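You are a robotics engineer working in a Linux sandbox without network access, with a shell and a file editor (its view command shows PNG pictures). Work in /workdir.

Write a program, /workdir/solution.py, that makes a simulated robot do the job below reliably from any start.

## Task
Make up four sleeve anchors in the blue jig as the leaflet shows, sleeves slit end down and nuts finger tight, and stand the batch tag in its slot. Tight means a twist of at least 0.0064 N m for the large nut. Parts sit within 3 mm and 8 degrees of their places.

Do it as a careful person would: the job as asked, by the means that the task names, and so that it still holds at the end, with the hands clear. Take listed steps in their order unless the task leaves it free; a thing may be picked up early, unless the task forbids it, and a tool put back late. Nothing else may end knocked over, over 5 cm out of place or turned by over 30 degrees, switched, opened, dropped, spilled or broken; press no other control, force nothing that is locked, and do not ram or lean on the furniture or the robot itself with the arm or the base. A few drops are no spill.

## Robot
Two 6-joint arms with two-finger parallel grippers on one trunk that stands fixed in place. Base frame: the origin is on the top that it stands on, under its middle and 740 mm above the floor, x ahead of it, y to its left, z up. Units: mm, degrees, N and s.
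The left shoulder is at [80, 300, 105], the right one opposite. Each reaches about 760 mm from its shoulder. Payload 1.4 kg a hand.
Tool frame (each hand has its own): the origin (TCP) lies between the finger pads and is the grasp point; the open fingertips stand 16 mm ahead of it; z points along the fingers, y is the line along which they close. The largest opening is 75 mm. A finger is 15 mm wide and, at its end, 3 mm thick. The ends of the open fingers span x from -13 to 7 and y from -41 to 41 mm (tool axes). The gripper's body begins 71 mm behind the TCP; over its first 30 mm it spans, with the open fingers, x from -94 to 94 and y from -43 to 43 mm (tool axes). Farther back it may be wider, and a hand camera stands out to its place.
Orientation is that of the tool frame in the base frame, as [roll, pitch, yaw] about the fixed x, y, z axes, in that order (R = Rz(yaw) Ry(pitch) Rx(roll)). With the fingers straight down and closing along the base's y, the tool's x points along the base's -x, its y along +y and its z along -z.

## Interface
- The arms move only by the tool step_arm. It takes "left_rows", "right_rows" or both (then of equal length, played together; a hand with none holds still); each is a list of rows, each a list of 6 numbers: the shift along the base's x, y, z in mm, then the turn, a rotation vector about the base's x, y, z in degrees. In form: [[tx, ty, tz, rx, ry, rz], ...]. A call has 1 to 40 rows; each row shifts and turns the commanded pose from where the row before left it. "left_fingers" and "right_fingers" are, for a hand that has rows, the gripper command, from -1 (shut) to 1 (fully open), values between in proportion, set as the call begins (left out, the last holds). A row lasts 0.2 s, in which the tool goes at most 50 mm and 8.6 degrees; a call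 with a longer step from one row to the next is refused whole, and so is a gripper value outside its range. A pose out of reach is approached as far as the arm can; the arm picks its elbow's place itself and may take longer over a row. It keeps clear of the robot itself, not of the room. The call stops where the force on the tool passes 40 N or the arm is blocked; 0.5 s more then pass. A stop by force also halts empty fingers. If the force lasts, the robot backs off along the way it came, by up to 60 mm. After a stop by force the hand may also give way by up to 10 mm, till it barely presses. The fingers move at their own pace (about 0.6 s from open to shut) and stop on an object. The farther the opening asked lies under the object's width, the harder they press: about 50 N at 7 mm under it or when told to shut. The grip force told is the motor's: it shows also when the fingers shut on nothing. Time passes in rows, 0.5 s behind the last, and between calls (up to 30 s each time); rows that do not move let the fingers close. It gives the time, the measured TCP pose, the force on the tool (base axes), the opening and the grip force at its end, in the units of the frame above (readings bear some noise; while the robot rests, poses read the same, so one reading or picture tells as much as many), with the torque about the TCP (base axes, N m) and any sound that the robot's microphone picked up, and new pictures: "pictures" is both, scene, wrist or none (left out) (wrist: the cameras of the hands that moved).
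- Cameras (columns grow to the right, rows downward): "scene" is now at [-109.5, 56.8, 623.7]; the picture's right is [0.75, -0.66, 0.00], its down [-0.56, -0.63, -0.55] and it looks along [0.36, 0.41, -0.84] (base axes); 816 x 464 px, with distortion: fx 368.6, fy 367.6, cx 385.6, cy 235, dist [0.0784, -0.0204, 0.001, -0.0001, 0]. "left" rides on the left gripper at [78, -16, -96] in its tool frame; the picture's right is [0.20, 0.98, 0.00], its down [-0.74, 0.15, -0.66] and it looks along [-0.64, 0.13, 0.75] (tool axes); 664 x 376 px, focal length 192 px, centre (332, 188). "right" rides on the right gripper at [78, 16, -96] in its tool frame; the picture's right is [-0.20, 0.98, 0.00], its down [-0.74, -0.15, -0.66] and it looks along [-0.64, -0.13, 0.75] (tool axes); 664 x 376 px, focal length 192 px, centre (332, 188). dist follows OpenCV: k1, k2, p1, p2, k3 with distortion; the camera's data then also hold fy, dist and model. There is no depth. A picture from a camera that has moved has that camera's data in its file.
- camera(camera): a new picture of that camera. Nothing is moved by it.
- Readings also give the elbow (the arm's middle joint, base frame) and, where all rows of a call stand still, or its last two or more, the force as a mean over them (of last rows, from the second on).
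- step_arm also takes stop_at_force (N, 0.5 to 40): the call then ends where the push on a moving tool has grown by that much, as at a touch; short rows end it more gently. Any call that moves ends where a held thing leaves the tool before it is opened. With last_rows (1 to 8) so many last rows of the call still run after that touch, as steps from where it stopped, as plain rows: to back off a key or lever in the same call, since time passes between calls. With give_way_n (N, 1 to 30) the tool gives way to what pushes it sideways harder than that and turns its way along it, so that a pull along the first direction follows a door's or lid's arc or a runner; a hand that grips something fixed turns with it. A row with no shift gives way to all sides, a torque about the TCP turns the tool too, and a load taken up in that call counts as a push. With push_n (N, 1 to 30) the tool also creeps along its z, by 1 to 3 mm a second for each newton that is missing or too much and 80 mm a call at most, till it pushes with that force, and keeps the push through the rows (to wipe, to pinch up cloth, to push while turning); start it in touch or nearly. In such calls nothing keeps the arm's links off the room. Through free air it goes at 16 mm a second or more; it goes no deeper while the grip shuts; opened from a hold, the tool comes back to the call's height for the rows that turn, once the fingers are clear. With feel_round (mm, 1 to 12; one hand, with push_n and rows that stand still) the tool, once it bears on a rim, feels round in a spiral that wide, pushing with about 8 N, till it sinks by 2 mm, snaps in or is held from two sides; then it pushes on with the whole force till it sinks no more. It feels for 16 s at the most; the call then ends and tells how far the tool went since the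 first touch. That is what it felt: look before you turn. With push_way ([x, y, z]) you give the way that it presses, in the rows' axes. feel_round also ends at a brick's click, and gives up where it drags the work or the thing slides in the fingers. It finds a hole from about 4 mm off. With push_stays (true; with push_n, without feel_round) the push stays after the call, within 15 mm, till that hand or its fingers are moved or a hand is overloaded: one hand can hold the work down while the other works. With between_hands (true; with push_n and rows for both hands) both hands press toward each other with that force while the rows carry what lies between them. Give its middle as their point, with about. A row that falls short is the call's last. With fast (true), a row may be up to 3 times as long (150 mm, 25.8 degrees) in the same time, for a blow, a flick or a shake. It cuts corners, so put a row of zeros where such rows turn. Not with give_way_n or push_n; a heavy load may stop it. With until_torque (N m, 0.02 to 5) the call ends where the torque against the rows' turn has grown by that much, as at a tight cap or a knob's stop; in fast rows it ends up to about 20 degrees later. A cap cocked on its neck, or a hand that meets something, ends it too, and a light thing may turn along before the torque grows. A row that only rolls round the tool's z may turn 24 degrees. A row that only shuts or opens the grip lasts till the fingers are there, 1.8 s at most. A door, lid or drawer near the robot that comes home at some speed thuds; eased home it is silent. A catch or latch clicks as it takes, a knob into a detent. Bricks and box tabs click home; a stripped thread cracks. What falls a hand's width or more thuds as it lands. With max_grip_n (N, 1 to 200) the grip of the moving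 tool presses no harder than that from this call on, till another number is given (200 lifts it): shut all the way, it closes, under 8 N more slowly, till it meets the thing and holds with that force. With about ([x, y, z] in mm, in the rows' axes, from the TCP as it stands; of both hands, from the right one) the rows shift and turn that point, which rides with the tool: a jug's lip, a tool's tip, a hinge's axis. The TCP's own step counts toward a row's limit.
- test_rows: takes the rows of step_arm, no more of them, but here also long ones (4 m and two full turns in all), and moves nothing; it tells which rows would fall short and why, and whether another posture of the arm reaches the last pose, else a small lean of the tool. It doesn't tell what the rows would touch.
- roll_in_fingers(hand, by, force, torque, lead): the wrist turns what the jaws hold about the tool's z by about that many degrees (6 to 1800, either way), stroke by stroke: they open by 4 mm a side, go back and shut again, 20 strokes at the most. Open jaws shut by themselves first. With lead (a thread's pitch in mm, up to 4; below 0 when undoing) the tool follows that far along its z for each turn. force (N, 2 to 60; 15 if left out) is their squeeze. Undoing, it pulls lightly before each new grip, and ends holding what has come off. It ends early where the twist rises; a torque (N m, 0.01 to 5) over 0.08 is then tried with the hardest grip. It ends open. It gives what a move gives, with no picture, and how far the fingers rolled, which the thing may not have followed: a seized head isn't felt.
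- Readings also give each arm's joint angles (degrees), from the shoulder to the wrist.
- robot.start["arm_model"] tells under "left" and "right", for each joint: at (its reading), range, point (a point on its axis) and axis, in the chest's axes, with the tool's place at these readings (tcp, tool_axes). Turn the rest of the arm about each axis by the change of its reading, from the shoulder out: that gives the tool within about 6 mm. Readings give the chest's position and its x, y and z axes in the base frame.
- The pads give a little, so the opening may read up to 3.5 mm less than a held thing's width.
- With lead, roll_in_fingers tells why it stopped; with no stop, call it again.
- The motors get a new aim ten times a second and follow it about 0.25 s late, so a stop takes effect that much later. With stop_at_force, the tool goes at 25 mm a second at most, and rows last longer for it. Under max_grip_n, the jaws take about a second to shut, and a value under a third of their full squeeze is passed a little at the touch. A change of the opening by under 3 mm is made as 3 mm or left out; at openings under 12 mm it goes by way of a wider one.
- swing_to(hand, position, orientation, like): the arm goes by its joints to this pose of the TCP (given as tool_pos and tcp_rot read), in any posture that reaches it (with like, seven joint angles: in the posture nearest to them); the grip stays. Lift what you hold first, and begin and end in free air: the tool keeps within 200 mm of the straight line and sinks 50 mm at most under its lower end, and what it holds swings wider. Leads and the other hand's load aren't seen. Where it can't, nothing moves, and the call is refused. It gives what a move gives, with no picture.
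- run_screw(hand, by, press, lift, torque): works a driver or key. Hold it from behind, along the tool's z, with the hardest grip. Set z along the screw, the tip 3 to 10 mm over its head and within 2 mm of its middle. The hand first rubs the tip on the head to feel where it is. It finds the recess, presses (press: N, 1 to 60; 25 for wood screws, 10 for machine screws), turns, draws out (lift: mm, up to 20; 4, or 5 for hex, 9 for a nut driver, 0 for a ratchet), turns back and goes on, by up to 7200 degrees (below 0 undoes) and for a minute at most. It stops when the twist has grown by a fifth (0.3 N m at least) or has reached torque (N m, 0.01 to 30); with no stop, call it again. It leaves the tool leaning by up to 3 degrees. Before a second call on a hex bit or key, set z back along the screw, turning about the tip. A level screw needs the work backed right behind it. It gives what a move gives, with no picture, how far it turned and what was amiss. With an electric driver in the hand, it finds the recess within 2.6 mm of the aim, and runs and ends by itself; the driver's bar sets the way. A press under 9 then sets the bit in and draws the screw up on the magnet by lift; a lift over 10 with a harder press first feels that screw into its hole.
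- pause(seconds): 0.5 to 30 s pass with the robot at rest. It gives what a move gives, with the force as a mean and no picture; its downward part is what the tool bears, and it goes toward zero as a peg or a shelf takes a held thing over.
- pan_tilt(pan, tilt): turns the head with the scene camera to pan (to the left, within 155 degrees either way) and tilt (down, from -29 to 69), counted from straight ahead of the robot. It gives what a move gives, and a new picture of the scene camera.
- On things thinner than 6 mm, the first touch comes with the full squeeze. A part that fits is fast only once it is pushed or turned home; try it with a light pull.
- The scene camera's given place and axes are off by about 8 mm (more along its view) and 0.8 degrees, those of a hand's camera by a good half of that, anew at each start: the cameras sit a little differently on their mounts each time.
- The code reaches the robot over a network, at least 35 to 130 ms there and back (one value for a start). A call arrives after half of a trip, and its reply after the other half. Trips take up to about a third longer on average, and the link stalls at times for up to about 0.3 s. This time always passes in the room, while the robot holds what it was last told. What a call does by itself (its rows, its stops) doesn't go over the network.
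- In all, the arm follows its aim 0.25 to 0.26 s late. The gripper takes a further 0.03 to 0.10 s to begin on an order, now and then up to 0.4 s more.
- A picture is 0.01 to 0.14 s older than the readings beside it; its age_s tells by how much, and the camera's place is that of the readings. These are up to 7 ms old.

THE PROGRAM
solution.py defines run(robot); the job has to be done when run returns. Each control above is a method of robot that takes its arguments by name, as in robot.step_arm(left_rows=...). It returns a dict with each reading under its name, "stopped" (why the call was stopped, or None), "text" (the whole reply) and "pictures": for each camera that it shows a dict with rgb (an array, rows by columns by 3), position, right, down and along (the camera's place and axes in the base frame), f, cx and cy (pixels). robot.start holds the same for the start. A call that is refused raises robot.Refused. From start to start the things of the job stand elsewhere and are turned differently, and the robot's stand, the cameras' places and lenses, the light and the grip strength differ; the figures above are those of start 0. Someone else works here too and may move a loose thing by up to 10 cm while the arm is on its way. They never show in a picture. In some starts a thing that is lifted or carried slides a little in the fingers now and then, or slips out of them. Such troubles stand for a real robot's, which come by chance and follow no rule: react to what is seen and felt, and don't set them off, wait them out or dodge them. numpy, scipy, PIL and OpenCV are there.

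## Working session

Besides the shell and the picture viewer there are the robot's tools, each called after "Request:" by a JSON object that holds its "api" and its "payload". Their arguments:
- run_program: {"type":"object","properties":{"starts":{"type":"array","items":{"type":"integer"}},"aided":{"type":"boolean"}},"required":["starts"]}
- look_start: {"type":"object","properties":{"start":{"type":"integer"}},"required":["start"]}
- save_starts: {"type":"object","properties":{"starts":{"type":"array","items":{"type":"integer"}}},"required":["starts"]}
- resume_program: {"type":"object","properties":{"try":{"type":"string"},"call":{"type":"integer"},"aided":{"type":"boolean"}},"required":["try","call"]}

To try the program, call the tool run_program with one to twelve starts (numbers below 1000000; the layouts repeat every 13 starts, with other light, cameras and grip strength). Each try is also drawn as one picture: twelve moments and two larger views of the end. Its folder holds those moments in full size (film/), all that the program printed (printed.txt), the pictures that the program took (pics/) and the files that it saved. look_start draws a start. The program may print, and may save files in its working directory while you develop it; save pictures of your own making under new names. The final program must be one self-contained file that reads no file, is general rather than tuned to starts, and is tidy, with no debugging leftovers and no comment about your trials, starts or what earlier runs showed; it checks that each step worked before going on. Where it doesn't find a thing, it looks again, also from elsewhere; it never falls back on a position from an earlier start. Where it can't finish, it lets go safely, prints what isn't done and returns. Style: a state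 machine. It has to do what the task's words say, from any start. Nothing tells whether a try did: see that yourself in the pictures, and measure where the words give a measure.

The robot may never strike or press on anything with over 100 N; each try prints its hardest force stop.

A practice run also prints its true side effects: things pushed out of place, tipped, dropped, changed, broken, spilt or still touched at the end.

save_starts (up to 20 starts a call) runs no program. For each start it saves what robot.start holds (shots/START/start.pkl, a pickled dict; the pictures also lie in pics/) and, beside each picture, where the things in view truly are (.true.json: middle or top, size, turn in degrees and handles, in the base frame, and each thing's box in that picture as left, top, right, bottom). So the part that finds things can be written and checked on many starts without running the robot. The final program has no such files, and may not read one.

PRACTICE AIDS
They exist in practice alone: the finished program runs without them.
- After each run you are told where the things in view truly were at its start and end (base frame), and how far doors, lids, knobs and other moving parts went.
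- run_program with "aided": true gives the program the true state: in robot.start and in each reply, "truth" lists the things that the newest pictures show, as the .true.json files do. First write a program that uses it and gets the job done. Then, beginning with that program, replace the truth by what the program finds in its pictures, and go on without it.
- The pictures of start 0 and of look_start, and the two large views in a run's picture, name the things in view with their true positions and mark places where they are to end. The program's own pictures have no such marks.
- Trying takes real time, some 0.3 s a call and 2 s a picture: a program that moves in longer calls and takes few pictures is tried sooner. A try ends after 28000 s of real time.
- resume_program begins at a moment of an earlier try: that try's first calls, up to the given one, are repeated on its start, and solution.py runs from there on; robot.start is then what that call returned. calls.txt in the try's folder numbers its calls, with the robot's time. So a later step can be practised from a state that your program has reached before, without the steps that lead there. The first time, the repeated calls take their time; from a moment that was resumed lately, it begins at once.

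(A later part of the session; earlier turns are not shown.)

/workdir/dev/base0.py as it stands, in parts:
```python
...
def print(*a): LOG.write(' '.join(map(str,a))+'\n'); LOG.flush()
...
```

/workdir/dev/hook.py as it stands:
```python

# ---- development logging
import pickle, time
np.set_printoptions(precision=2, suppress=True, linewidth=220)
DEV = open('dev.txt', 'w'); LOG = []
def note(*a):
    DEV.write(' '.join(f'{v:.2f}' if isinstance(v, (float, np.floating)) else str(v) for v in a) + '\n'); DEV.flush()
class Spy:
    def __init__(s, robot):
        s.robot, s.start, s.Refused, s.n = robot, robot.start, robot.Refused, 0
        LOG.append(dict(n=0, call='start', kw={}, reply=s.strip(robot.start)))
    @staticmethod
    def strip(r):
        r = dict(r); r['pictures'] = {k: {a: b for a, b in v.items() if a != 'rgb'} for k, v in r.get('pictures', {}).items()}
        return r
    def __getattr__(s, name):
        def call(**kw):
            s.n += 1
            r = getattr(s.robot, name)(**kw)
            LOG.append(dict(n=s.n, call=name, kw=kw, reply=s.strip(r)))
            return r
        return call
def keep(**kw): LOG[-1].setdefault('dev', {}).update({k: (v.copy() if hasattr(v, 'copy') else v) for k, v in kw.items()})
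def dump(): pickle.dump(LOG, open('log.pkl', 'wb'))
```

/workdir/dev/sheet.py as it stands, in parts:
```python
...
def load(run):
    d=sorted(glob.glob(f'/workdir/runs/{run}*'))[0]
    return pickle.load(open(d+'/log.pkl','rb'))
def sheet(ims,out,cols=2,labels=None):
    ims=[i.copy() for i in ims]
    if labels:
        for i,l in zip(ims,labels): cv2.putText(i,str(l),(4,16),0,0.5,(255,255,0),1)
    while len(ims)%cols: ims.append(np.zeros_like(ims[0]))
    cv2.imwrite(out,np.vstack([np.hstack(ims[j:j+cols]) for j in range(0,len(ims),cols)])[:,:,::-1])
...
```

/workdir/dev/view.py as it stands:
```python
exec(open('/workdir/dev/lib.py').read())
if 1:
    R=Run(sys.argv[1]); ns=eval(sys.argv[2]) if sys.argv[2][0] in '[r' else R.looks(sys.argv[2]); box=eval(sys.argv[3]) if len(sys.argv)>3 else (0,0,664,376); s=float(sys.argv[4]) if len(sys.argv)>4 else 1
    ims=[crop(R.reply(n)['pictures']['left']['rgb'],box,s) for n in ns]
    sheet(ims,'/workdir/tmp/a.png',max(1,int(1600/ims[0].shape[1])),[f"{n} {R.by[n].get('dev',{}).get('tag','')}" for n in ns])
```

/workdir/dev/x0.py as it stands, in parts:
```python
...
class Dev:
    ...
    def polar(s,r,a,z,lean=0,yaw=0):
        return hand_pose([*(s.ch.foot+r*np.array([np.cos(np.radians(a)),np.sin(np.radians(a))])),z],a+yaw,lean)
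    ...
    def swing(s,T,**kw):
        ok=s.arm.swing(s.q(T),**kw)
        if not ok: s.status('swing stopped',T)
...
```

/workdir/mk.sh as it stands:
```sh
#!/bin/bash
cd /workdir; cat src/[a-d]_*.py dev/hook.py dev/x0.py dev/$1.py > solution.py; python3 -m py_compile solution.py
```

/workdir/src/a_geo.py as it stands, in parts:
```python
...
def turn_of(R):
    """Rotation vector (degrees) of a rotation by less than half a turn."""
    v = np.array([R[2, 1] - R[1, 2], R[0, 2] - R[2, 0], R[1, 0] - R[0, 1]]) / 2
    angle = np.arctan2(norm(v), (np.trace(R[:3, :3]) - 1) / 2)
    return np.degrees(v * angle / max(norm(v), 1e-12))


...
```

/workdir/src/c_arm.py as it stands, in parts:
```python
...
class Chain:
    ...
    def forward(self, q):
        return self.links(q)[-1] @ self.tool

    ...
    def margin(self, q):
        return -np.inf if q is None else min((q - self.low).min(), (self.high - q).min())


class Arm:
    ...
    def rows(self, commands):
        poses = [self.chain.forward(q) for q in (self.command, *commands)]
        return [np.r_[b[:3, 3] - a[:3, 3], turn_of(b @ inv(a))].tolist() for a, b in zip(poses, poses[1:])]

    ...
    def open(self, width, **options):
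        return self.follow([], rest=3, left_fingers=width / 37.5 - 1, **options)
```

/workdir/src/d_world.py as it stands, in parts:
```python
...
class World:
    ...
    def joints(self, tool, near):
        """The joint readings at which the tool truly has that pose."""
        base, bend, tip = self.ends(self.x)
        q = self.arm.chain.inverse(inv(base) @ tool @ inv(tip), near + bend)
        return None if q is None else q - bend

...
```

```bash
cd /workdir && sed -n 140,330p runs/010_start1/dev.txt | cut -c1-200; cat runs/010_start1/printed.txt | head -50
```

```text
   134 down 22 at [217.07 390.4   20.96] err [-0.69  0.35 -1.04] F [-0.3, 0.1, 0.3] w 15.10 51.30  
   135 down 18 at [217.98 389.58  19.25] err [ 0.22 -0.47  1.25] F [0.6, 0.8, 4.2] w 15.30 51.90  
   136 down 15 at [217.5  390.24  19.26] err [-0.26  0.19  4.26] F [0.3, 0.1, 8.1] w 15.30 50.80  
  [137] sleeve seated: j59/150 b57/122 shift [ 0.02  0.02 -0.02] [ 0.2  -0.06 -0.06]
     truth [-2.76  3.93 -0.26] 0 -85.00
  [139] sleeve placed: h94 j63/188 b71/221 shift [ 0.02 -0.02  0.12] [-0.26  0.14 -0.02]
     truth {'name': 'long slit sleeve', 'centre': [215.0, 394.0, 57.0], 'size': [16.0, 16.0, 76.0], 'yaw': -85.0, 'tilt': 0, 'foot_top_z': [19.0, 95.0]}
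washer 0 -> 1
  [142] washer above: h96 b73/296 shift [0.05 0.1  0.02] [-0.14  0.31 -0.71]
   settle [0.6, 0.3]
  [145] washer around: h92 b66/277 shift [0.04 0.03 0.04] [-0.05  0.24 -0.28]
   146 gripped at [193.46 554.4   32.17] err [0.61 0.29 0.17] F [0.4, 1.0, 2.2] w 21.80 51.20  
  [146] washer gripped: b66/269 shift [ 0.04  0.01 -0.  ] [-0.01  0.02 -0.12]
  [147] washer out: b72/282 shift [ 0.05  0.04 -0.01] [-0.02  0.17 -0.34]
     truth [-5.24  1.63 -0.41] 0 88.00
  [148] washer lifted: b72/296 shift [0.05 0.01 0.01] [ 0.02  0.1  -0.13]
     truth [-5.09  1.26  0.02] 0 88.00
  [149] washer near: j69/288 r65/337 b70/226 shift [0.03 0.03 0.15] [-0.46  0.56  0.38]
     truth [-3.05  4.48 -0.3 ] 1 19.00
  [150] washer high: j71/371 r71/436 b71/256 shift [-0.14 -0.09  0.08] [ 0.1  -0.09  0.38]
     truth [-2.97  4.2  -0.4 ] 1 17.00
   settle [0.9, 0.4]
  [153] washer hover: j71/369 r70/429 b68/247 shift [ 0.07 -0.04 -0.11] [-0.05 -0.31 -0.01]
     truth [-3.11  4.16 -1.35] 1 17.00
   settle [0.3]
   154 down 110 at [216.84 278.36 109.41] err [-0.1   0.33 -0.59] F [-1.7, -1.4, 0.0] w 21.30 50.60  
   155 down 108 at [217.11 278.37 108.18] err [0.17 0.35 0.18] F [1.4, -0.9, 1.5] w 21.30 51.00  
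   156 down 106 at [217.73 277.86 106.2 ] err [ 0.78 -0.17  0.2 ] F [0.8, 0.5, 1.1] w 21.30 50.90  
   157 down 103 at [217.74 277.98 102.99] err [ 0.8  -0.05 -0.01] F [1.6, 0.5, 0.5] w 21.30 50.80  
   158 down 100 at [217.9  277.88 100.64] err [ 0.95 -0.15  0.64] F [0.7, -0.6, 1.0] w 21.30 50.70  
  [159] washer in: j72/369 r67/414 b66/240 shift [ 0.06 -0.02 -0.13] [ 0.   -0.16  0.21]
     truth [-3.81  4.22 -1.  ] 1 17.00
   160 down 98 at [217.61 277.89  98.53] err [ 0.64 -0.14  0.53] F [2.1, -0.7, 1.3] w 21.30 50.40  
   161 down 94 at [217.41 277.7   95.53] err [ 0.44 -0.33  1.53] F [1.2, -1.1, 2.9] w 21.30 51.00  
   162 down 91 at [217.43 278.11  95.13] err [0.46 0.08 4.13] F [0.8, -1.6, 5.2] w 21.30 50.60  
  [163] washer seated: j72/369 r68/410 b64/237 shift [-0.07 -0.02  0.01] [-0.11 -0.14  0.37]
     truth [-3.33  3.99 -0.57] 1 17.00
  [165] washer placed: h96 j70/370 r70/433 b69/256 shift [ 0.02 -0.08  0.04] [0.16 0.08 0.08]
     truth {'name': 'large washer', 'centre': [214.0, 282.0, 96.0], 'size': [24.0, 24.0, 2.0], 'yaw': 17.0, 'tilt': 0, 'foot_top_z': [94.0, 97.0]}
washer 1 -> 3
  [168] washer above: h96 b70/262 shift [ 0.08  0.03 -0.05] [ 0.21  0.35 -0.36]
   settle [0.3, 0.8, 0.5]
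  [172] washer around: h94 b65/253 shift [-0.02  0.03 -0.02] [ 0.25 -0.08 -0.33]
   173 gripped at [249.63 556.46  31.85] err [ 0.75  0.   -0.15] F [0.3, 0.3, 1.4] w 22.70 51.20  
  [173] washer gripped: b64/240 shift [ 0.04 -0.02 -0.01] [ 0.06 -0.03  0.04]
  [174] washer out: b70/254 shift [-0.01  0.03  0.03] [-0.16  0.22 -0.54]
     truth [-4.33  3.47 -0.28] 0 92.00
  [175] washer lifted: b69/256 shift [ 0.1   0.01 -0.03] [-0.04  0.15  0.03]
     truth [-4.47  3.46 -0.22] 0 92.00
  [176] washer near: j64/187 b70/255 shift [0.07 0.01 0.14] [-0.24  0.05  0.08]
     truth [-3.43  4.66 -0.5 ] 0 62.00
  [177] washer high: j67/246 b69/174 shift [ 0.01 -0.07 -0.11] [ 0.53 -0.6   0.04]
     truth [-2.73  3.22 -0.38] 0 68.00
   settle [1.8, 1.0, 0.5, 0.4]
  [182] washer hover: j68/246 b70/170 shift [0.08 0.07 0.17] [-0.2   0.19  0.09]
     truth [-2.97  3.93 -1.17] 0 69.00
   settle [0.3]
   183 down 110 at [219.81 390.76 111.04] err [1.58 0.71 1.04] F [-0.5, 0.6, 1.3] w 22.50 50.80  
   184 down 108 at [218.81 390.34 107.83] err [ 0.58  0.29 -0.17] F [1.1, 0.5, 1.1] w 22.50 51.10  
   185 down 106 at [218.91 390.13 106.93] err [0.68 0.07 0.93] F [1.1, 1.5, 0.2] w 22.50 50.20  
   186 down 103 at [218.63 390.43 103.62] err [0.41 0.38 0.62] F [1.9, 0.9, 1.6] w 22.50 51.40  
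   187 down 100 at [218.97 389.89 100.37] err [ 0.75 -0.16  0.37] F [0.2, -0.2, 0.1] w 22.50 51.10  
  [188] washer in: j70/246 b69/164 shift [ 0.05  0.03 -0.04] [ 0.01 -0.27 -0.04]
     truth [-2.94  3.42 -0.54] 1 68.00
   189 down 98 at [218.66 390.91  98.65] err [0.43 0.85 0.65] F [0.8, -0.5, 0.8] w 22.50 51.10  
   190 down 94 at [218.76 389.86  95.57] err [ 0.54 -0.2   1.57] F [1.1, 1.0, 3.5] w 22.50 51.30  
   191 down 91 at [218.66 390.06  95.36] err [0.44 0.   4.36] F [0.9, 0.6, 4.5] w 22.50 51.50  
  [192] washer seated: j71/242 b69/164 shift [0.05 0.02 0.03] [-0.02 -0.06  0.03]
     truth [-3.61  3.92 -0.62] 0 68.00
  [194] washer placed: h92 j69/247 b67/183 shift [ 0.05 -0.02  0.1 ] [ 0.12 -0.04  0.19]
     truth {'name': 'large washer', 'centre': [215.0, 394.0, 96.0], 'size': [24.0, 24.0, 2.0], 'yaw': 68.0, 'tilt': 0, 'foot_top_z': [94.0, 97.0]}
nut 0 -> 1
  [197] nut above: h96 b81/198 shift [ 0.04  0.01 -0.08] [ 0.03 -0.02 -0.06]
   settle [1.0, 1.1, 0.7, 0.7, 0.9, 0.8]
  [205] nut around: h91 b74/171 shift [0.04 0.02 0.01] [-0.08  0.16 -0.39]
   206 gripped at [190.09 609.21  31.51] err [-0.44  0.01  0.01] F [0.1, 1.3, 1.8] w 20.70 51.00  
  [206] nut gripped: b76/175 shift [ 0.05 -0.03 -0.  ] [ 0.   -0.02 -0.1 ]
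  [207] nut out: b63/268 shift [0.1  0.02 0.05] [-0.01  0.3  -0.48]
     LOST
  [208] nut lifted: b71/294 shift [ 0.09 -0.01  0.03] [ 0.04  0.12 -0.07]
     LOST
  [209] nut near: j61/359 r67/380 b70/224 shift [-0.07 -0.12  0.15] [0.07 0.25 0.38]
     LOST
  [210] nut high: j70/370 r69/455 b66/282 shift [-0.11 -0.16  0.11] [0.22 0.05 0.19]
     LOST
   settle [1.0, 0.3]
  [213] nut hover: j69/368 r71/441 b66/264 shift [ 0.01  0.02 -0.17] [-0.43 -0.29  0.04]
     LOST
   settle [0.5, 0.4, 0.5, 0.1]
   217 down 110 at [217.54 277.68 109.62] err [ 0.41 -0.25 -0.38] F [0.6, 0.7, 1.3] w 20.70 51.10  
   218 down 108 at [217.8  278.4  109.13] err [0.67 0.47 1.13] F [1.8, -0.8, 1.8] w 20.70 51.00  
   219 down 106 at [217.33 277.76 108.06] err [ 0.2  -0.18  2.06] F [2.2, -0.2, 3.6] w 20.70 51.10  
   220 down 103 at [217.32 277.79 107.94] err [ 0.18 -0.14  4.94] F [1.8, 0.9, 8.1] w 20.70 51.20  
   221 down 100 at [217.43 277.98 107.75] err [0.3  0.05 7.75] F [2.6, -0.4, 10.5] w 20.70 51.00  
  [222] nut in: j67/368 r70/435 b68/260 shift [ 0.04 -0.03  0.11] [-0.09  0.15  0.46]
     LOST
time: 378.4 | left_t []
   223 rolled at [217.21 278.34 126.28] err None F [0.4, -0.2, -0.8] w 33.20 0.10 the twist at the wrist rose to the torque asked for 
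  [224] nut rolled: h96 j73/339 r78/347 b67/138 shift [-0.06 -0.09 -0.09] [ 0.23 -0.47 -0.03]
     truth None
time: 423.5 | left_t []
   225 rolled at [220.46 278.78 120.74] err None F [0.6, 0.3, 1.0] w 74.50 0.10 the twist at the wrist rose to the torque asked for 
  [226] nut rolled: h94 j67/185 r76/129 shift [-0.11 -0.04  0.05] [-0.26  0.14  0.08]
     truth {'name': 'large nut', 'centre': [215.0, 282.0, 112.0], 'size': [19.0, 22.0, 10.0], 'yaw': -5.0, 'tilt': 0, 'foot_top_z': [107.0, 117.0]}
time: 502.4 | left_t []
   227 rolled at [217.24 281.91 111.13] err None F [0.2, -0.7, 0.9] w 74.90 0.00  
  [228] nut rolled: h93 j82/124 r69/109 shift [-0.15  0.05 -0.11] [-0.33 -0.35 -0.15]
     truth {'name': 'large nut', 'centre': [215.0, 282.0, 113.0], 'size': [19.0, 22.0, 10.0], 'yaw': 1.0, 'tilt': 0, 'foot_top_z': [108.0, 118.0]}
  [230] nut placed: h91 j83/127 r55/140 shift [-0.11  0.01 -0.07] [ 0.03 -0.13 -0.02]
     truth {'name': 'large nut', 'centre': [215.0, 282.0, 113.0], 'size': [19.0, 22.0, 10.0], 'yaw': 1.0, 'tilt': 0, 'foot_top_z': [108.0, 118.0]}
nut 1 -> 3
   !! margin -3.67 [-58.29  32.65  56.53  91.67  92.69  -0.77] [247.26 611.92 150.  ]
   232 swing stopped at [239.15 304.76 162.85] err [  -8.12 -307.17   12.85] F [-1.7, -1.7, -1.5] w 37.00 0.10  ['left hand out of reach, approached as far as the arm can: row 6 (row 6: joint 4 at its
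  [233] nut above: h97 b83/177 shift [ 0.02 -0.07 -0.04] [ 0.29 -0.03  0.04]
   settle [0.2, 0.2]
  [236] nut around: h94 b82/162 shift [ 0.02  0.01 -0.01] [-0.14  0.04 -0.2 ]
   237 gripped at [246.14 611.6   31.36] err [-0.01 -0.27 -0.14] F [0.3, 0.3, 2.8] w 20.70 50.80  
  [237] nut gripped: b84/166 shift [0.   0.02 0.01] [-0.02  0.01 -0.05]
  [238] nut out: b82/174 shift [ 0.08 -0.01  0.04] [-0.05  0.24 -0.43]
     truth [-5.53  3.19 -0.32] 1 119.00
   239 slide stopped at [249.87 616.36 137.38] err [ 3.75  4.75 -9.95] F [-1.5, -1.0, -1.5] w 20.70 50.90  ['left hand out of reach, approached as far as the arm can: row 5 (row 5: joint 4 at its end 
  [239] nut lifted: b91/189 shift [ 0.01  0.04 -0.02] [-0.05 -0.06  0.07]
     truth [-5.11  3.57 -0.45] 1 119.00
  [240] nut near: j77/189 b71/227 shift [0.05 0.   0.13] [-0.57 -0.07  0.02]
     truth [-3.55  4.79 -0.11] 0 83.00
  [241] nut high: j69/260 b73/161 shift [ 0.08 -0.16 -0.12] [ 0.75 -0.5   0.17]
     truth [-3.75  4.03 -1.01] 0 90.00
   settle [0.9, 0.8, 0.8, 0.9]
  [247] nut hover: j67/254 b72/156 shift [ 0.09  0.01 -0.02] [ 0.06 -0.24  0.04]
     truth [-3.76  3.71 -0.67] 0 90.00
   settle [0.8, 1.3, 0.5, 0.4]
   251 down 110 at [218.27 389.81 110.38] err [-0.08 -0.04  0.38] F [1.0, -1.1, 1.5] w 20.70 51.20  
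   252 down 108 at [218.5  390.12 109.48] err [0.15 0.27 1.48] F [2.0, 0.3, 2.1] w 20.70 51.50  
   253 down 106 at [218.81 390.21 107.98] err [0.46 0.36 1.98] F [0.5, 0.6, 3.7] w 20.70 51.00  
   254 down 103 at [218.26 390.22 108.06] err [-0.09  0.37  5.06] F [1.0, 0.0, 4.8] w 20.70 51.00  
   255 down 100 at [218.62 389.73 107.85] err [ 0.28 -0.12  7.85] F [2.2, 2.0, 9.4] w 20.70 50.90  
  [256] nut in: j65/251 b72/155 shift [0.04 0.07 0.19] [-0.37 -0.04  0.08]
     truth [-4.12  4.21  0.1 ] 1 90.00
time: 559.2 | left_t []
   257 rolled at [217.79 389.89 125.74] err None F [0.0, -0.4, 0.2] w 33.30 0.10 the twist at the wrist rose to the torque asked for 
  [258] nut rolled: h97 j70/366 b77/247 shift [ 0.03 -0.07 -0.13] [ 0.27 -0.55  0.16]
     truth {'name': 'large nut', 'centre': [215.0, 394.0, 113.0], 'size': [19.0, 22.0, 10.0], 'yaw': 62.0, 'tilt': 0, 'foot_top_z': [108.0, 118.0]}
time: 597.5 | left_t []
   259 rolled at [218.94 390.77 122.86] err None F [-0.4, 0.6, -0.5] w 75.00 0.10 the twist at the wrist rose to the torque asked for 
  [260] nut rolled: h94 j69/366 r69/144 b74/235 shift [ 0.   -0.02  0.07] [ 0.13 -0.51  0.22]
     truth {'name': 'large nut', 'centre': [215.0, 394.0, 113.0], 'size': [19.0, 22.0, 10.0], 'yaw': 50.0, 'tilt': 0, 'foot_top_z': [108.0, 118.0]}
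time: 615.0 | left_t []
   261 rolled at [218.6  389.79 123.03] err None F [0.6, -0.8, -0.1] w 33.20 0.10 the twist at the wrist rose to the torque asked for 
  [262] nut rolled: h97 j68/359 r77/354 b77/215 shift [-0.02 -0.14  0.03] [ 0.06 -0.58  0.02]
     truth {'name': 'large nut', 'centre': [215.0, 394.0, 112.0], 'size': [19.0, 22.0, 10.0], 'yaw': 22.0, 'tilt': 0, 'foot_top_z': [107.0, 117.0]}
  [264] nut placed: h97 j69/363 r80/385 b77/215 shift [ 0.09 -0.11  0.07] [-0.09 -0.13  0.16]
     truth {'name': 'large nut', 'centre': [215.0, 394.0, 112.0], 'size': [19.0, 22.0, 10.0], 'yaw': 22.0, 'tilt': 0, 'foot_top_z': [107.0, 117.0]}
```

View /workdir/start0/pics/000_scene.png

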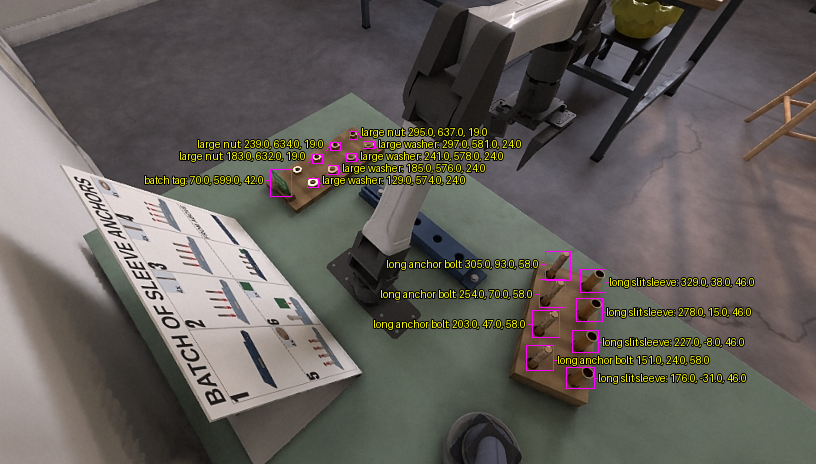

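```bash
cd /workdir && python3 dev/view.py 010_start1 "[9,20,22,28,42,86,91,105,142,153,165,197]" "(60,20,530,356)" 1 && python3 - <<'E'
import json,glob,numpy as np
for s in range(13):
    T=json.load(open(glob.glob(f'/workdir/shots/{s}/pics/*scene.true.json')[0]))
    if s==0: print(type(T), T if not isinstance(T,list) else T[0])
    T=T if isinstance(T,list) else T.get('things',T)
    print(s,[(t['name'][:12],t['centre'][:2],t['yaw']) for t in T if 'tag' in t['name'] or not any(k in t['name'] for k in ('bolt','sleeve','washer','nut'))])
E
```

```text
<class 'dict'> {'time_s': 0.0, 'things': [{'name': 'long anchor bolt', 'centre': [305.0, 93.0, 58.0], 'size': [16.0, 16.0, 100.0], 'yaw': 114.0, 'tilt': 0, 'foot_top_z': [8.0, 108.0], 'box': [545, 251, 570, 280]}, {'name': 'long slit sleeve', 'centre': [329.0, 38.0, 46.0], 'size': [16.0, 16.0, 76.0], 'yaw': 124.0, 'tilt': 0, 'foot_top_z': [8.0, 84.0], 'box': [580, 269, 605, 292]}, {'name': 'large washer', 'centre': [297.0, 581.0, 24.0], 'size': [24.0, 24.0, 2.0], 'yaw': 92.0, 'tilt': 0, 'foot_top_z': [23.0, 26.0], 'box': [363, 141, 374, 148]}, {'name': 'long anchor bolt', 'centre': [254.0, 70.0, 58.0], 'size': [16.0, 16.0, 100.0], 'yaw': 114.0, 'tilt': 0, 'foot_top_z': [8.0, 108.0], 'box': [539, 279, 565, 307]}, {'name': 'long slit sleeve', 'centre': [278.0, 15.0, 46.0], 'size': [16.0, 16.0, 76.0], 'yaw': 89.0, 'tilt': 0, 'foot_top_z': [8.0, 84.0], 'box': [576, 298, 602, 321]}, {'name': 'large washer', 'centre': [241.0, 578.0, 24.0], 'size': [24.0, 24.0, 2.0], 'yaw': 92.0, 'tilt': 0, 'foot_top_z': [23.0, 26.0], 'box': [346, 153, 356, 161]}, {'name': 'long anchor bolt', 'centre': [203.0, 47.0, 58.0], 'size': [16.0, 16.0, 100.0], 'yaw': 114.0, 'tilt': 0, 'foot_top_z': [8.0, 108.0], 'box': [532, 310, 559, 337]}, {'name': 'long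 slit sleeve', 'centre': [227.0, -8.0, 46.0], 'size': [16.0, 16.0, 76.0], 'yaw': 149.0, 'tilt': 0, 'foot_top_z': [8.0, 84.0], 'box': [572, 330, 598, 352]}, {'name': 'large washer', 'centre': [185.0, 576.0, 24.0], 'size': [24.0, 24.0, 2.0], 'yaw': 92.0, 'tilt': 0, 'foot_top_z': [23.0, 26.0], 'box': [327, 165, 338, 174]}, {'name': 'long anchor bolt', 'centre': [151.0, 24.0, 58.0], 'size': [16.0, 16.0, 100.0], 'yaw': 114.0, 'tilt': 0, 'foot_top_z': [8.0, 108.0], 'box': [526, 345, 553, 370]}, {'name': 'long slit sleeve', 'centre': [176.0, -31.0, 46.0], 'size': [16.0, 16.0, 76.0], 'yaw': 114.0, 'tilt': 0, 'foot_top_z': [8.0, 84.0], 'box': [566, 367, 594, 388]}, {'name': 'large washer', 'centre': [129.0, 574.0, 24.0], 'size': [24.0, 24.0, 2.0], 'yaw': 92.0, 'tilt': 0, 'foot_top_z': [23.0, 26.0], 'box': [307, 178, 318, 187]}, {'name': 'batch tag', 'centre': [70.0, 599.0, 42.0], 'size': [50.0, 2.0, 56.0], 'yaw': 92.0, 'tilt': 0, 'foot_top_z': [14.0, 70.0], 'box': [270, 169, 291, 196]}, {'name': 'large nut', 'centre': [295.0, 637.0, 19.0], 'size': [19.0, 22.0, 10.0], 'yaw': 92.0, 'tilt': 0, 'foot_top_z': [14.0, 24.0], 'box': [349, 131, 357, 139]}, {'name': 'large nut', 'centre': [239.0, 634.0, 19.0], 'size': [19.0, 22.0, 10.0], 'yaw': 105.0, 'tilt': 0, 'foot_top_z': [14.0, 24.0], 'box': [330, 142, 340, 150]}, {'name': 'large nut', 'centre': [183.0, 632.0, 19.0], 'size': [19.0, 22.0, 10.0], 'yaw': 118.0, 'tilt': 0, 'foot_top_z': [14.0, 24.0], 'box': [312, 154, 322, 163]}]}
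0 [('batch tag', [70.0, 599.0], 92.0)]
1 [('batch tag', [129.0, 582.0], 93.0)]
2 [('batch tag', [125.0, 635.0], 91.0)]
3 [('batch tag', [70.0, 599.0], 87.0)]
4 [('batch tag', [68.0, 499.0], 89.0)]
5 [('batch tag', [26.0, 531.0], 101.0)]
6 [('batch tag', [29.0, 491.0], 85.0), ('red box', [215.0, -380.0], -176.0)]
7 [('batch tag', [63.0, 534.0], 111.0)]
8 [('batch tag', [17.0, 604.0], 58.0)]
9 [('batch tag', [108.0, 535.0], 122.0)]
10 [('batch tag', [98.0, 599.0], 116.0)]
11 [('batch tag', [57.0, 682.0], 72.0)]
12 [('batch tag', [106.0, 470.0], 113.0)]
```

View /workdir/tmp/a.png

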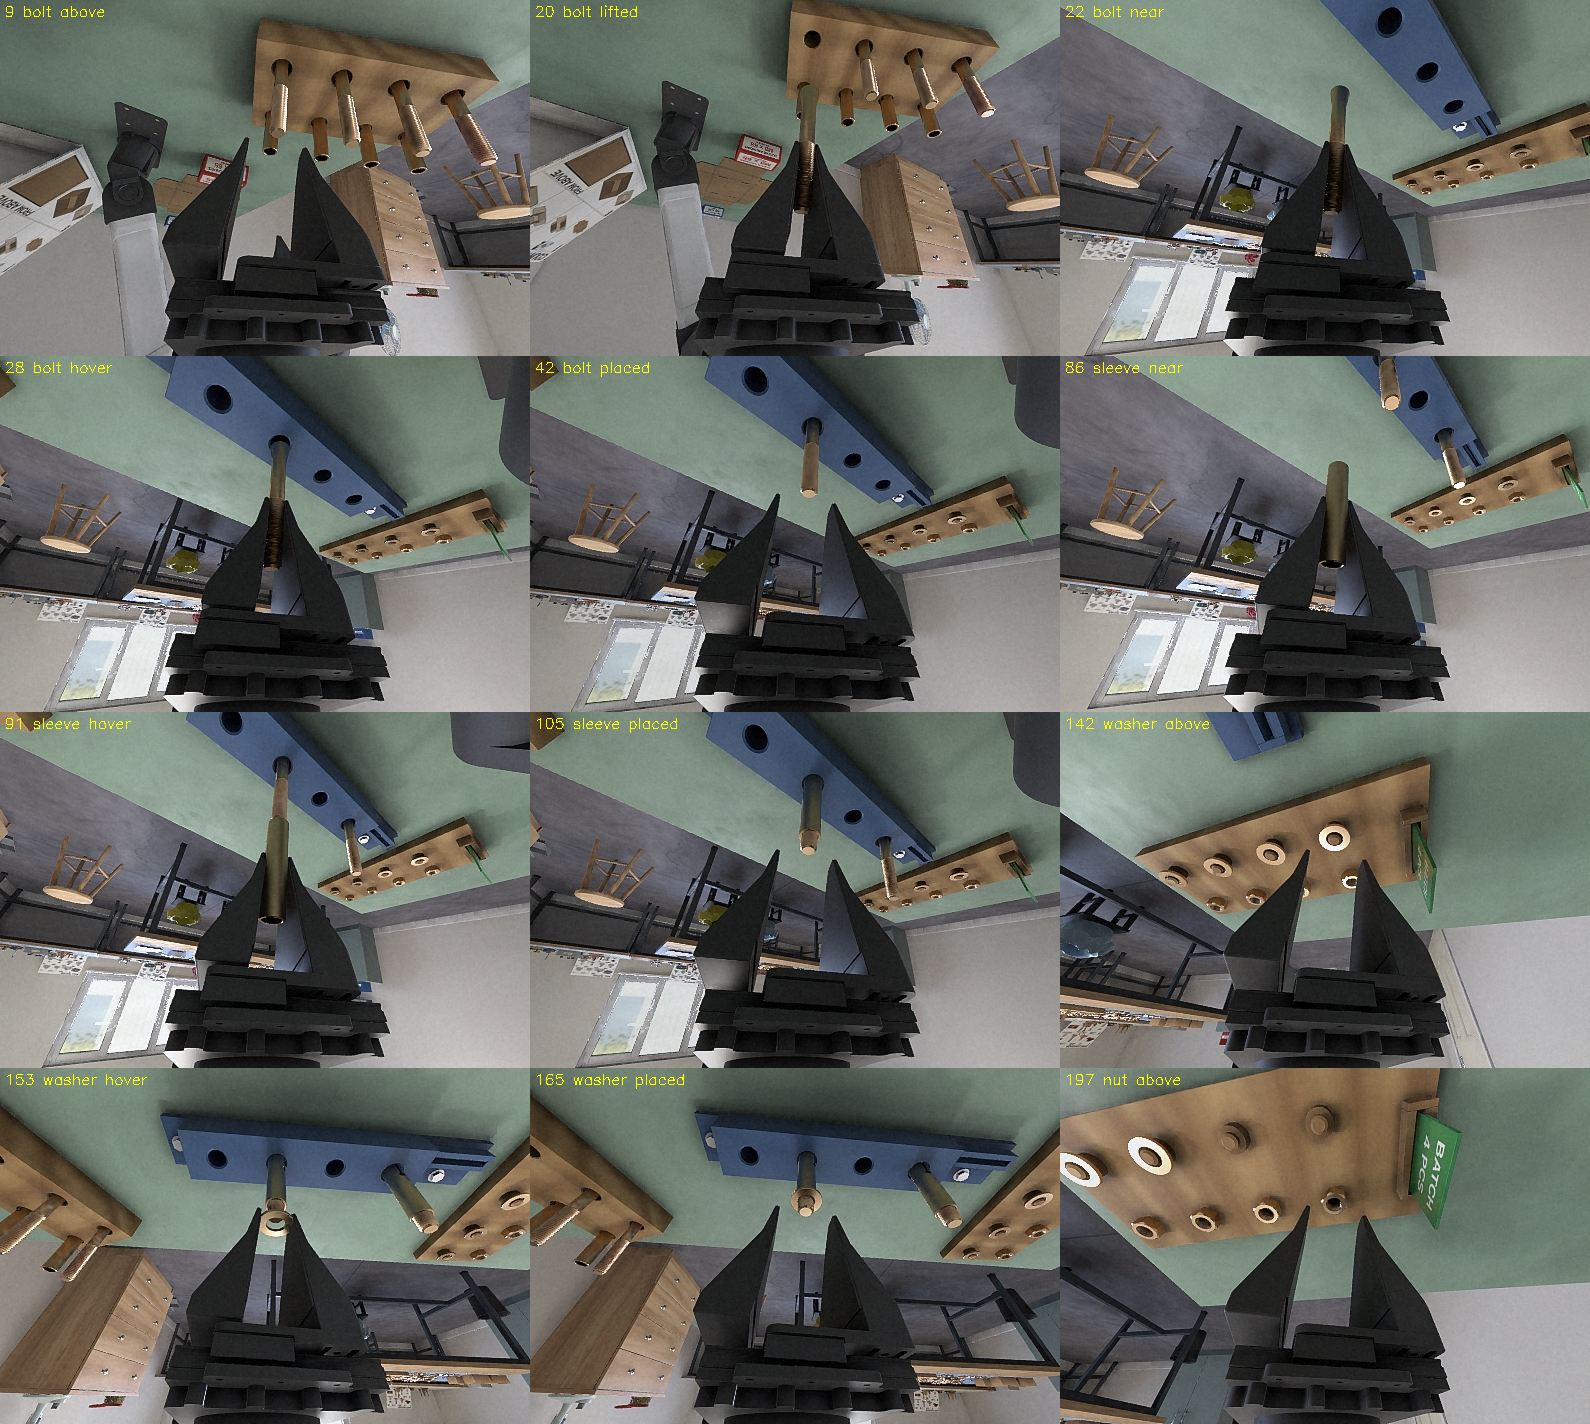

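```bash
cd /workdir && cat > dev/x5.py <<'E'

def run(robot):
    D=Dev(Spy(robot)); A=D.arm; note(D.ch.low,D.ch.high)
    try:
        D.swing(D.polar(260,0,165,5)); D.swing(D.polar(190,0,150,5))
        cur=D.ch.forward(A.command); k=0
        for r in (141,155,175):
          for z,leans in ((62,(14,20,24,28,32)),(104,(0,8,16,24)),(175,(20,28))):
            for lean in leans:
                s=''
                for yaw in (-70,-55,-45,-35,-20,0,20,35,45,55,70):
                    T=D.polar(r,0,z,lean,yaw); mid=D.polar(260,0,max(z,120),lean,yaw); rows=[]
                    for a,b in ((cur,mid),(mid,T)): rows.append(np.r_[b[:3,3]-a[:3,3],turn_of(b@inv(a))].tolist())
                    t=robot.test_rows(left_rows=rows)['text']; ok='every row is in reach' in t
                    if not ok and k<4: k+=1; note(t[:600])
                    q=D.W.joints(T,np.array([0,10,100,60,90,yaw])); s+=' ' +('ok ' if ok else 'SELF' if 'itself' in t or 'collid' in t else 'no ')+f'{D.ch.margin(q):3.0f}'
                note(r,z,lean,s)
    finally: dump()
E
./mk.sh x5; python3 - <<'E'
import sys; sys.path.insert(0,'/workdir/dev')
from PIL import Image
import json,glob,numpy as np,cv2
from sheet import sheet
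ims=[]
for s in (0,2,3,8,10,11):
    f=glob.glob(f'/workdir/shots/{s}/pics/*scene.true.json')[0]; T=json.load(open(f))['things']; b=[t for t in T if 'tag' in t['name']][0]['box']
    im=np.array(Image.open(f.replace('.true.json','.png')).convert('RGB')); cx,cy=(b[0]+b[2])//2,(b[1]+b[3])//2
    ims.append(cv2.resize(im[cy-25:cy+25,cx-25:cx+25],None,fx=5,fy=5,interpolation=cv2.INTER_CUBIC))
sheet(ims,'/workdir/tmp/a.png',6,[str(i) for i in range(6)])
E
```

```text
(no output)
```

Request:
{"api": "run_program", "payload": {"starts": [1], "aided": true}}

```text
start 1: the program ran to its end; ended at 45 s after 365 calls; force stops 0; side effects: none; picture: runs/015_start1/film.png
truly, at the start (base frame, mm): long anchor bolt middle [330.0, 58.0, 58.0], turned 115.0 degrees; long slit sleeve middle [355.0, 3.0, 46.0], turned 125.0 degrees; large washer middle [356.0, 565.0, 24.0], turned 93.0 degrees; long anchor bolt middle [280.0, 34.0, 58.0], turned 115.0 degrees; long slit sleeve middle [305.0, -20.0, 46.0], turned 90.0 degrees; large washer middle [300.0, 562.0, 24.0], turned 93.0 degrees; long anchor bolt middle [229.0, 11.0, 58.0], turned 115.0 degrees; long slit sleeve middle [254.0, -44.0, 46.0], turned 150.0 degrees; large washer middle [244.0, 560.0, 24.0], turned 93.0 degrees; long anchor bolt middle [178.0, -12.0, 58.0], turned 115.0 degrees; long slit sleeve middle [203.0, -67.0, 46.0], turned 115.0 degrees; large washer middle [188.0, 557.0, 24.0], turned 93.0 degrees; batch tag middle [129.0, 582.0, 42.0], turned 93.0 degrees; large nut middle [353.0, 621.0, 19.0], turned 93.0 degrees; large nut middle [297.0, 618.0, 19.0], turned 106.0 degrees; large nut middle [241.0, 615.0, 19.0], turned 119.0 degrees
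truly, at the end (base frame, mm): long anchor bolt middle [330.0, 58.0, 58.0], turned 115.0 degrees; long slit sleeve middle [355.0, 3.0, 46.0], turned 125.0 degrees; large washer middle [356.0, 565.0, 24.0], turned 93.0 degrees; long anchor bolt middle [280.0, 34.0, 58.0], turned 115.0 degrees; long slit sleeve middle [305.0, -20.0, 46.0], turned 90.0 degrees; large washer middle [300.0, 562.0, 24.0], turned 93.0 degrees; long anchor bolt middle [229.0, 11.0, 58.0], turned 115.0 degrees; long slit sleeve middle [254.0, -44.0, 46.0], turned 150.0 degrees; long anchor bolt middle [178.0, -12.0, 58.0], turned 115.0 degrees; long slit sleeve middle [203.0, -67.0, 46.0], turned 115.0 degrees; large nut middle [353.0, 621.0, 19.0], turned 93.0 degrees; red box middle [215.0, -280.0, 21.0], turned -176.0 degrees; counter tray right front ear middle [307.0, -474.0, 2.0], turned to 0.0 degrees (shut 90.0, open 0.0); counter tray right inner wall middle [215.0, -406.0, 2.0], turned to 0.0 degrees (shut 90.0, open 0.0); counter tray right wall top middle [215.0, -438.0, 2.0], turned to 0.0 degrees (shut 90.0, open 0.0); counter tray right outer wall middle [215.0, -470.0, 2.0], turned to 0.0 degrees (shut 90.0, open 0.0)
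truly, parts that move: counter tray right front ear turns from 90 (shut) to 0 (open) degrees: 0 at the start, 0 to 0 on the way, 0 at the end; counter tray right inner wall turns from 90 (shut) to 0 (open) degrees: 0 at the start, 0 to 0 on the way, 0 at the end; counter tray right wall top turns from 90 (shut) to 0 (open) degrees: 0 at the start, 0 to 0 on the way, 0 at the end; counter tray right outer wall turns from 90 (shut) to 0 (open) degrees: 0 at the start, 0 to 0 on the way, 0 at the end
```

View /workdir/tmp/a.png

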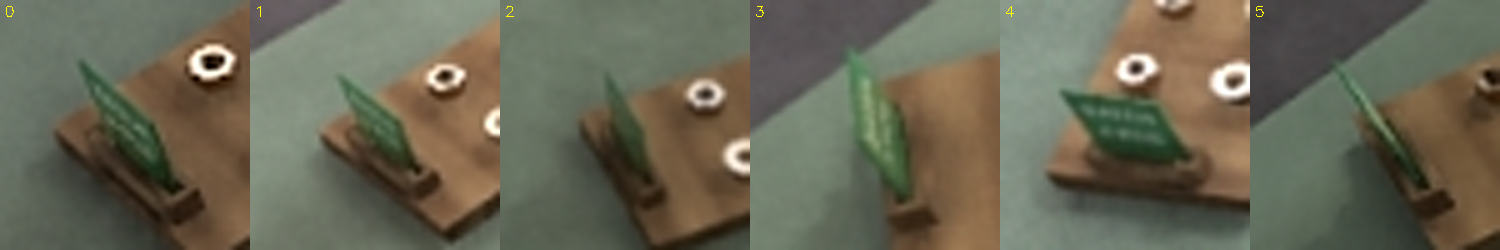

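```bash
cd /workdir && cat runs/015_start1/dev.txt | cut -c1-400
```

```text
[-148.  -88.    2.  -88.    2. -112.] [173. 118. 175.  88. 178. 112.]
left hand would fall short: row 2 (row 2: the arm would meet the robot's body; short by 29.0 mm and 0.0 degrees; no clear posture reaches the last pose from here; it does with the tool turned by [-6.0, 13.0, -3.0] degrees about the base axes)
left hand would fall short: row 2 (row 2: the arm would meet the robot's body; short by 31.0 mm and 0.0 degrees; no clear posture reaches the last pose from here; it does with the tool turned by [10.0, 11.0, 3.0] degrees about the base axes)
141 62 14  ok  22 ok  25 ok  27 ok  28 no  29 no  30 ok  29 ok  28 ok  27 ok  25 ok  22
left hand would fall short: row 2 (row 2: the arm would meet the robot's body; short by 40.0 mm and 0.0 degrees; no clear posture reaches the last pose from here; it does with the tool turned by [-26.0, 10.0, -10.0] degrees about the base axes)
left hand would fall short: row 2 (row 2: the arm would meet the robot's body; short by 43.0 mm and 0.0 degrees; no clear posture reaches the last pose from here; it does with the tool turned by [-20.0, 21.0, -7.0] degrees about the base axes)
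141 62 20  ok  22 ok  25 ok  27 ok  29 no  30 no  30 ok  30 ok  29 ok  27 ok  25 ok  22
141 62 24  ok  21 ok  25 ok  28 no  30 no  28 no  28 no  28 ok  30 ok  28 ok  25 ok  21
141 62 28  ok  19 ok  24 ok  28 no  28 no  26 no  26 no  26 ok  28 ok  28 ok  24 ok  19
141 62 32  ok  18 ok  24 ok  27 no  26 no  25 no  24 no  25 ok  26 ok  27 ok  24 ok  18
141 104 0  ok  12 ok  13 ok  13 ok  14 ok  14 ok  14 ok  14 ok  14 ok  13 ok  13 ok  12
141 104 8  ok  13 ok  15 ok  16 ok  16 ok  17 ok  18 ok  17 ok  16 ok  16 ok  15 ok  13
141 104 16  ok  12 ok  16 ok  18 ok  19 ok  21 ok  22 ok  21 ok  19 ok  18 ok  16 ok  12
141 104 24  ok  11 ok  16 ok  19 ok  21 no  24 no  25 ok  24 ok  21 ok  19 ok  16 ok  11
141 175 20  no  -3 ok   1 ok   4 ok   6 ok   8 ok   9 ok   8 ok   6 ok   4 ok   1 no  -3
141 175 28  no  -5 ok   1 ok   5 ok   8 ok  12 ok  14 ok  12 ok   8 ok   5 ok   1 no  -5
155 62 14  ok  24 ok  27 ok  29 ok  30 no  31 no  32 ok  31 ok  30 ok  29 ok  27 ok  24
155 62 20  ok  24 ok  28 ok  30 ok  32 no  32 no  31 ok  32 ok  32 ok  30 ok  28 ok  24
155 62 24  ok  23 ok  28 ok  30 ok  31 no  30 no  29 ok  30 ok  31 ok  30 ok  28 ok  23
155 62 28  ok  22 ok  27 ok  30 no  29 no  27 no  27 ok  27 ok  29 ok  30 ok  27 ok  22
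155 62 32  ok  21 ok  27 ok  29 no  27 no  25 no  24 no  25 ok  27 ok  29 ok  27 ok  21
155 104 0  ok  13 ok  14 ok  14 ok  15 ok  15 ok  15 ok  15 ok  15 ok  14 ok  14 ok  13
155 104 8  ok  14 ok  16 ok  17 ok  18 ok  19 ok  19 ok  19 ok  18 ok  17 ok  16 ok  14
155 104 16  ok  14 ok  18 ok  19 ok  21 ok  23 ok  24 ok  23 ok  21 ok  19 ok  18 ok  14
155 104 24  ok  13 ok  18 ok  21 ok  23 no  26 no  28 ok  26 ok  23 ok  21 ok  18 ok  13
155 175 20  no  -1 ok   3 ok   6 ok   8 ok  10 ok  11 ok  10 ok   8 ok   6 ok   3 no  -1
155 175 28  no  -3 ok   3 ok   7 ok  11 ok  14 ok  16 ok  14 ok  11 ok   7 ok   3 no  -3
175 62 14  ok  26 ok  29 ok  31 ok  32 ok  34 ok  35 ok  34 ok  32 ok  31 ok  29 ok  26
175 62 20  ok  26 ok  30 ok  33 ok  35 no  34 no  34 ok  34 ok  35 ok  33 ok  30 ok  26
175 62 24  ok  26 ok  31 ok  34 ok  33 no  32 no  31 ok  32 ok  33 ok  34 ok  31 ok  26
175 62 28  ok  25 ok  31 ok  33 ok  31 no  29 no  28 ok  29 ok  31 ok  32 ok  31 ok  25
175 62 32  ok  24 ok  31 ok  31 ok  29 no  27 no  26 ok  27 ok  29 ok  31 ok  31 ok  24
175 104 0  ok  15 ok  15 ok  16 ok  16 ok  16 ok  16 ok  16 ok  16 ok  16 ok  15 ok  15
175 104 8  ok  16 ok  18 ok  19 ok  20 ok  21 ok  21 ok  21 ok  20 ok  19 ok  18 ok  16
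175 104 16  ok  16 ok  20 ok  22 ok  23 ok  25 ok  26 ok  25 ok  23 ok  22 ok  20 ok  16
175 104 24  ok  16 ok  21 ok  24 ok  27 ok  29 ok  31 ok  29 ok  27 ok  24 ok  21 ok  16
175 175 20  ok   1 ok   5 ok   8 ok  10 ok  12 ok  14 ok  12 ok  10 ok   8 ok   5 ok   1
175 175 28  ok  -0 ok   6 ok  10 ok  14 ok  17 ok  19 ok  17 ok  14 ok  10 ok   6 ok  -0
```

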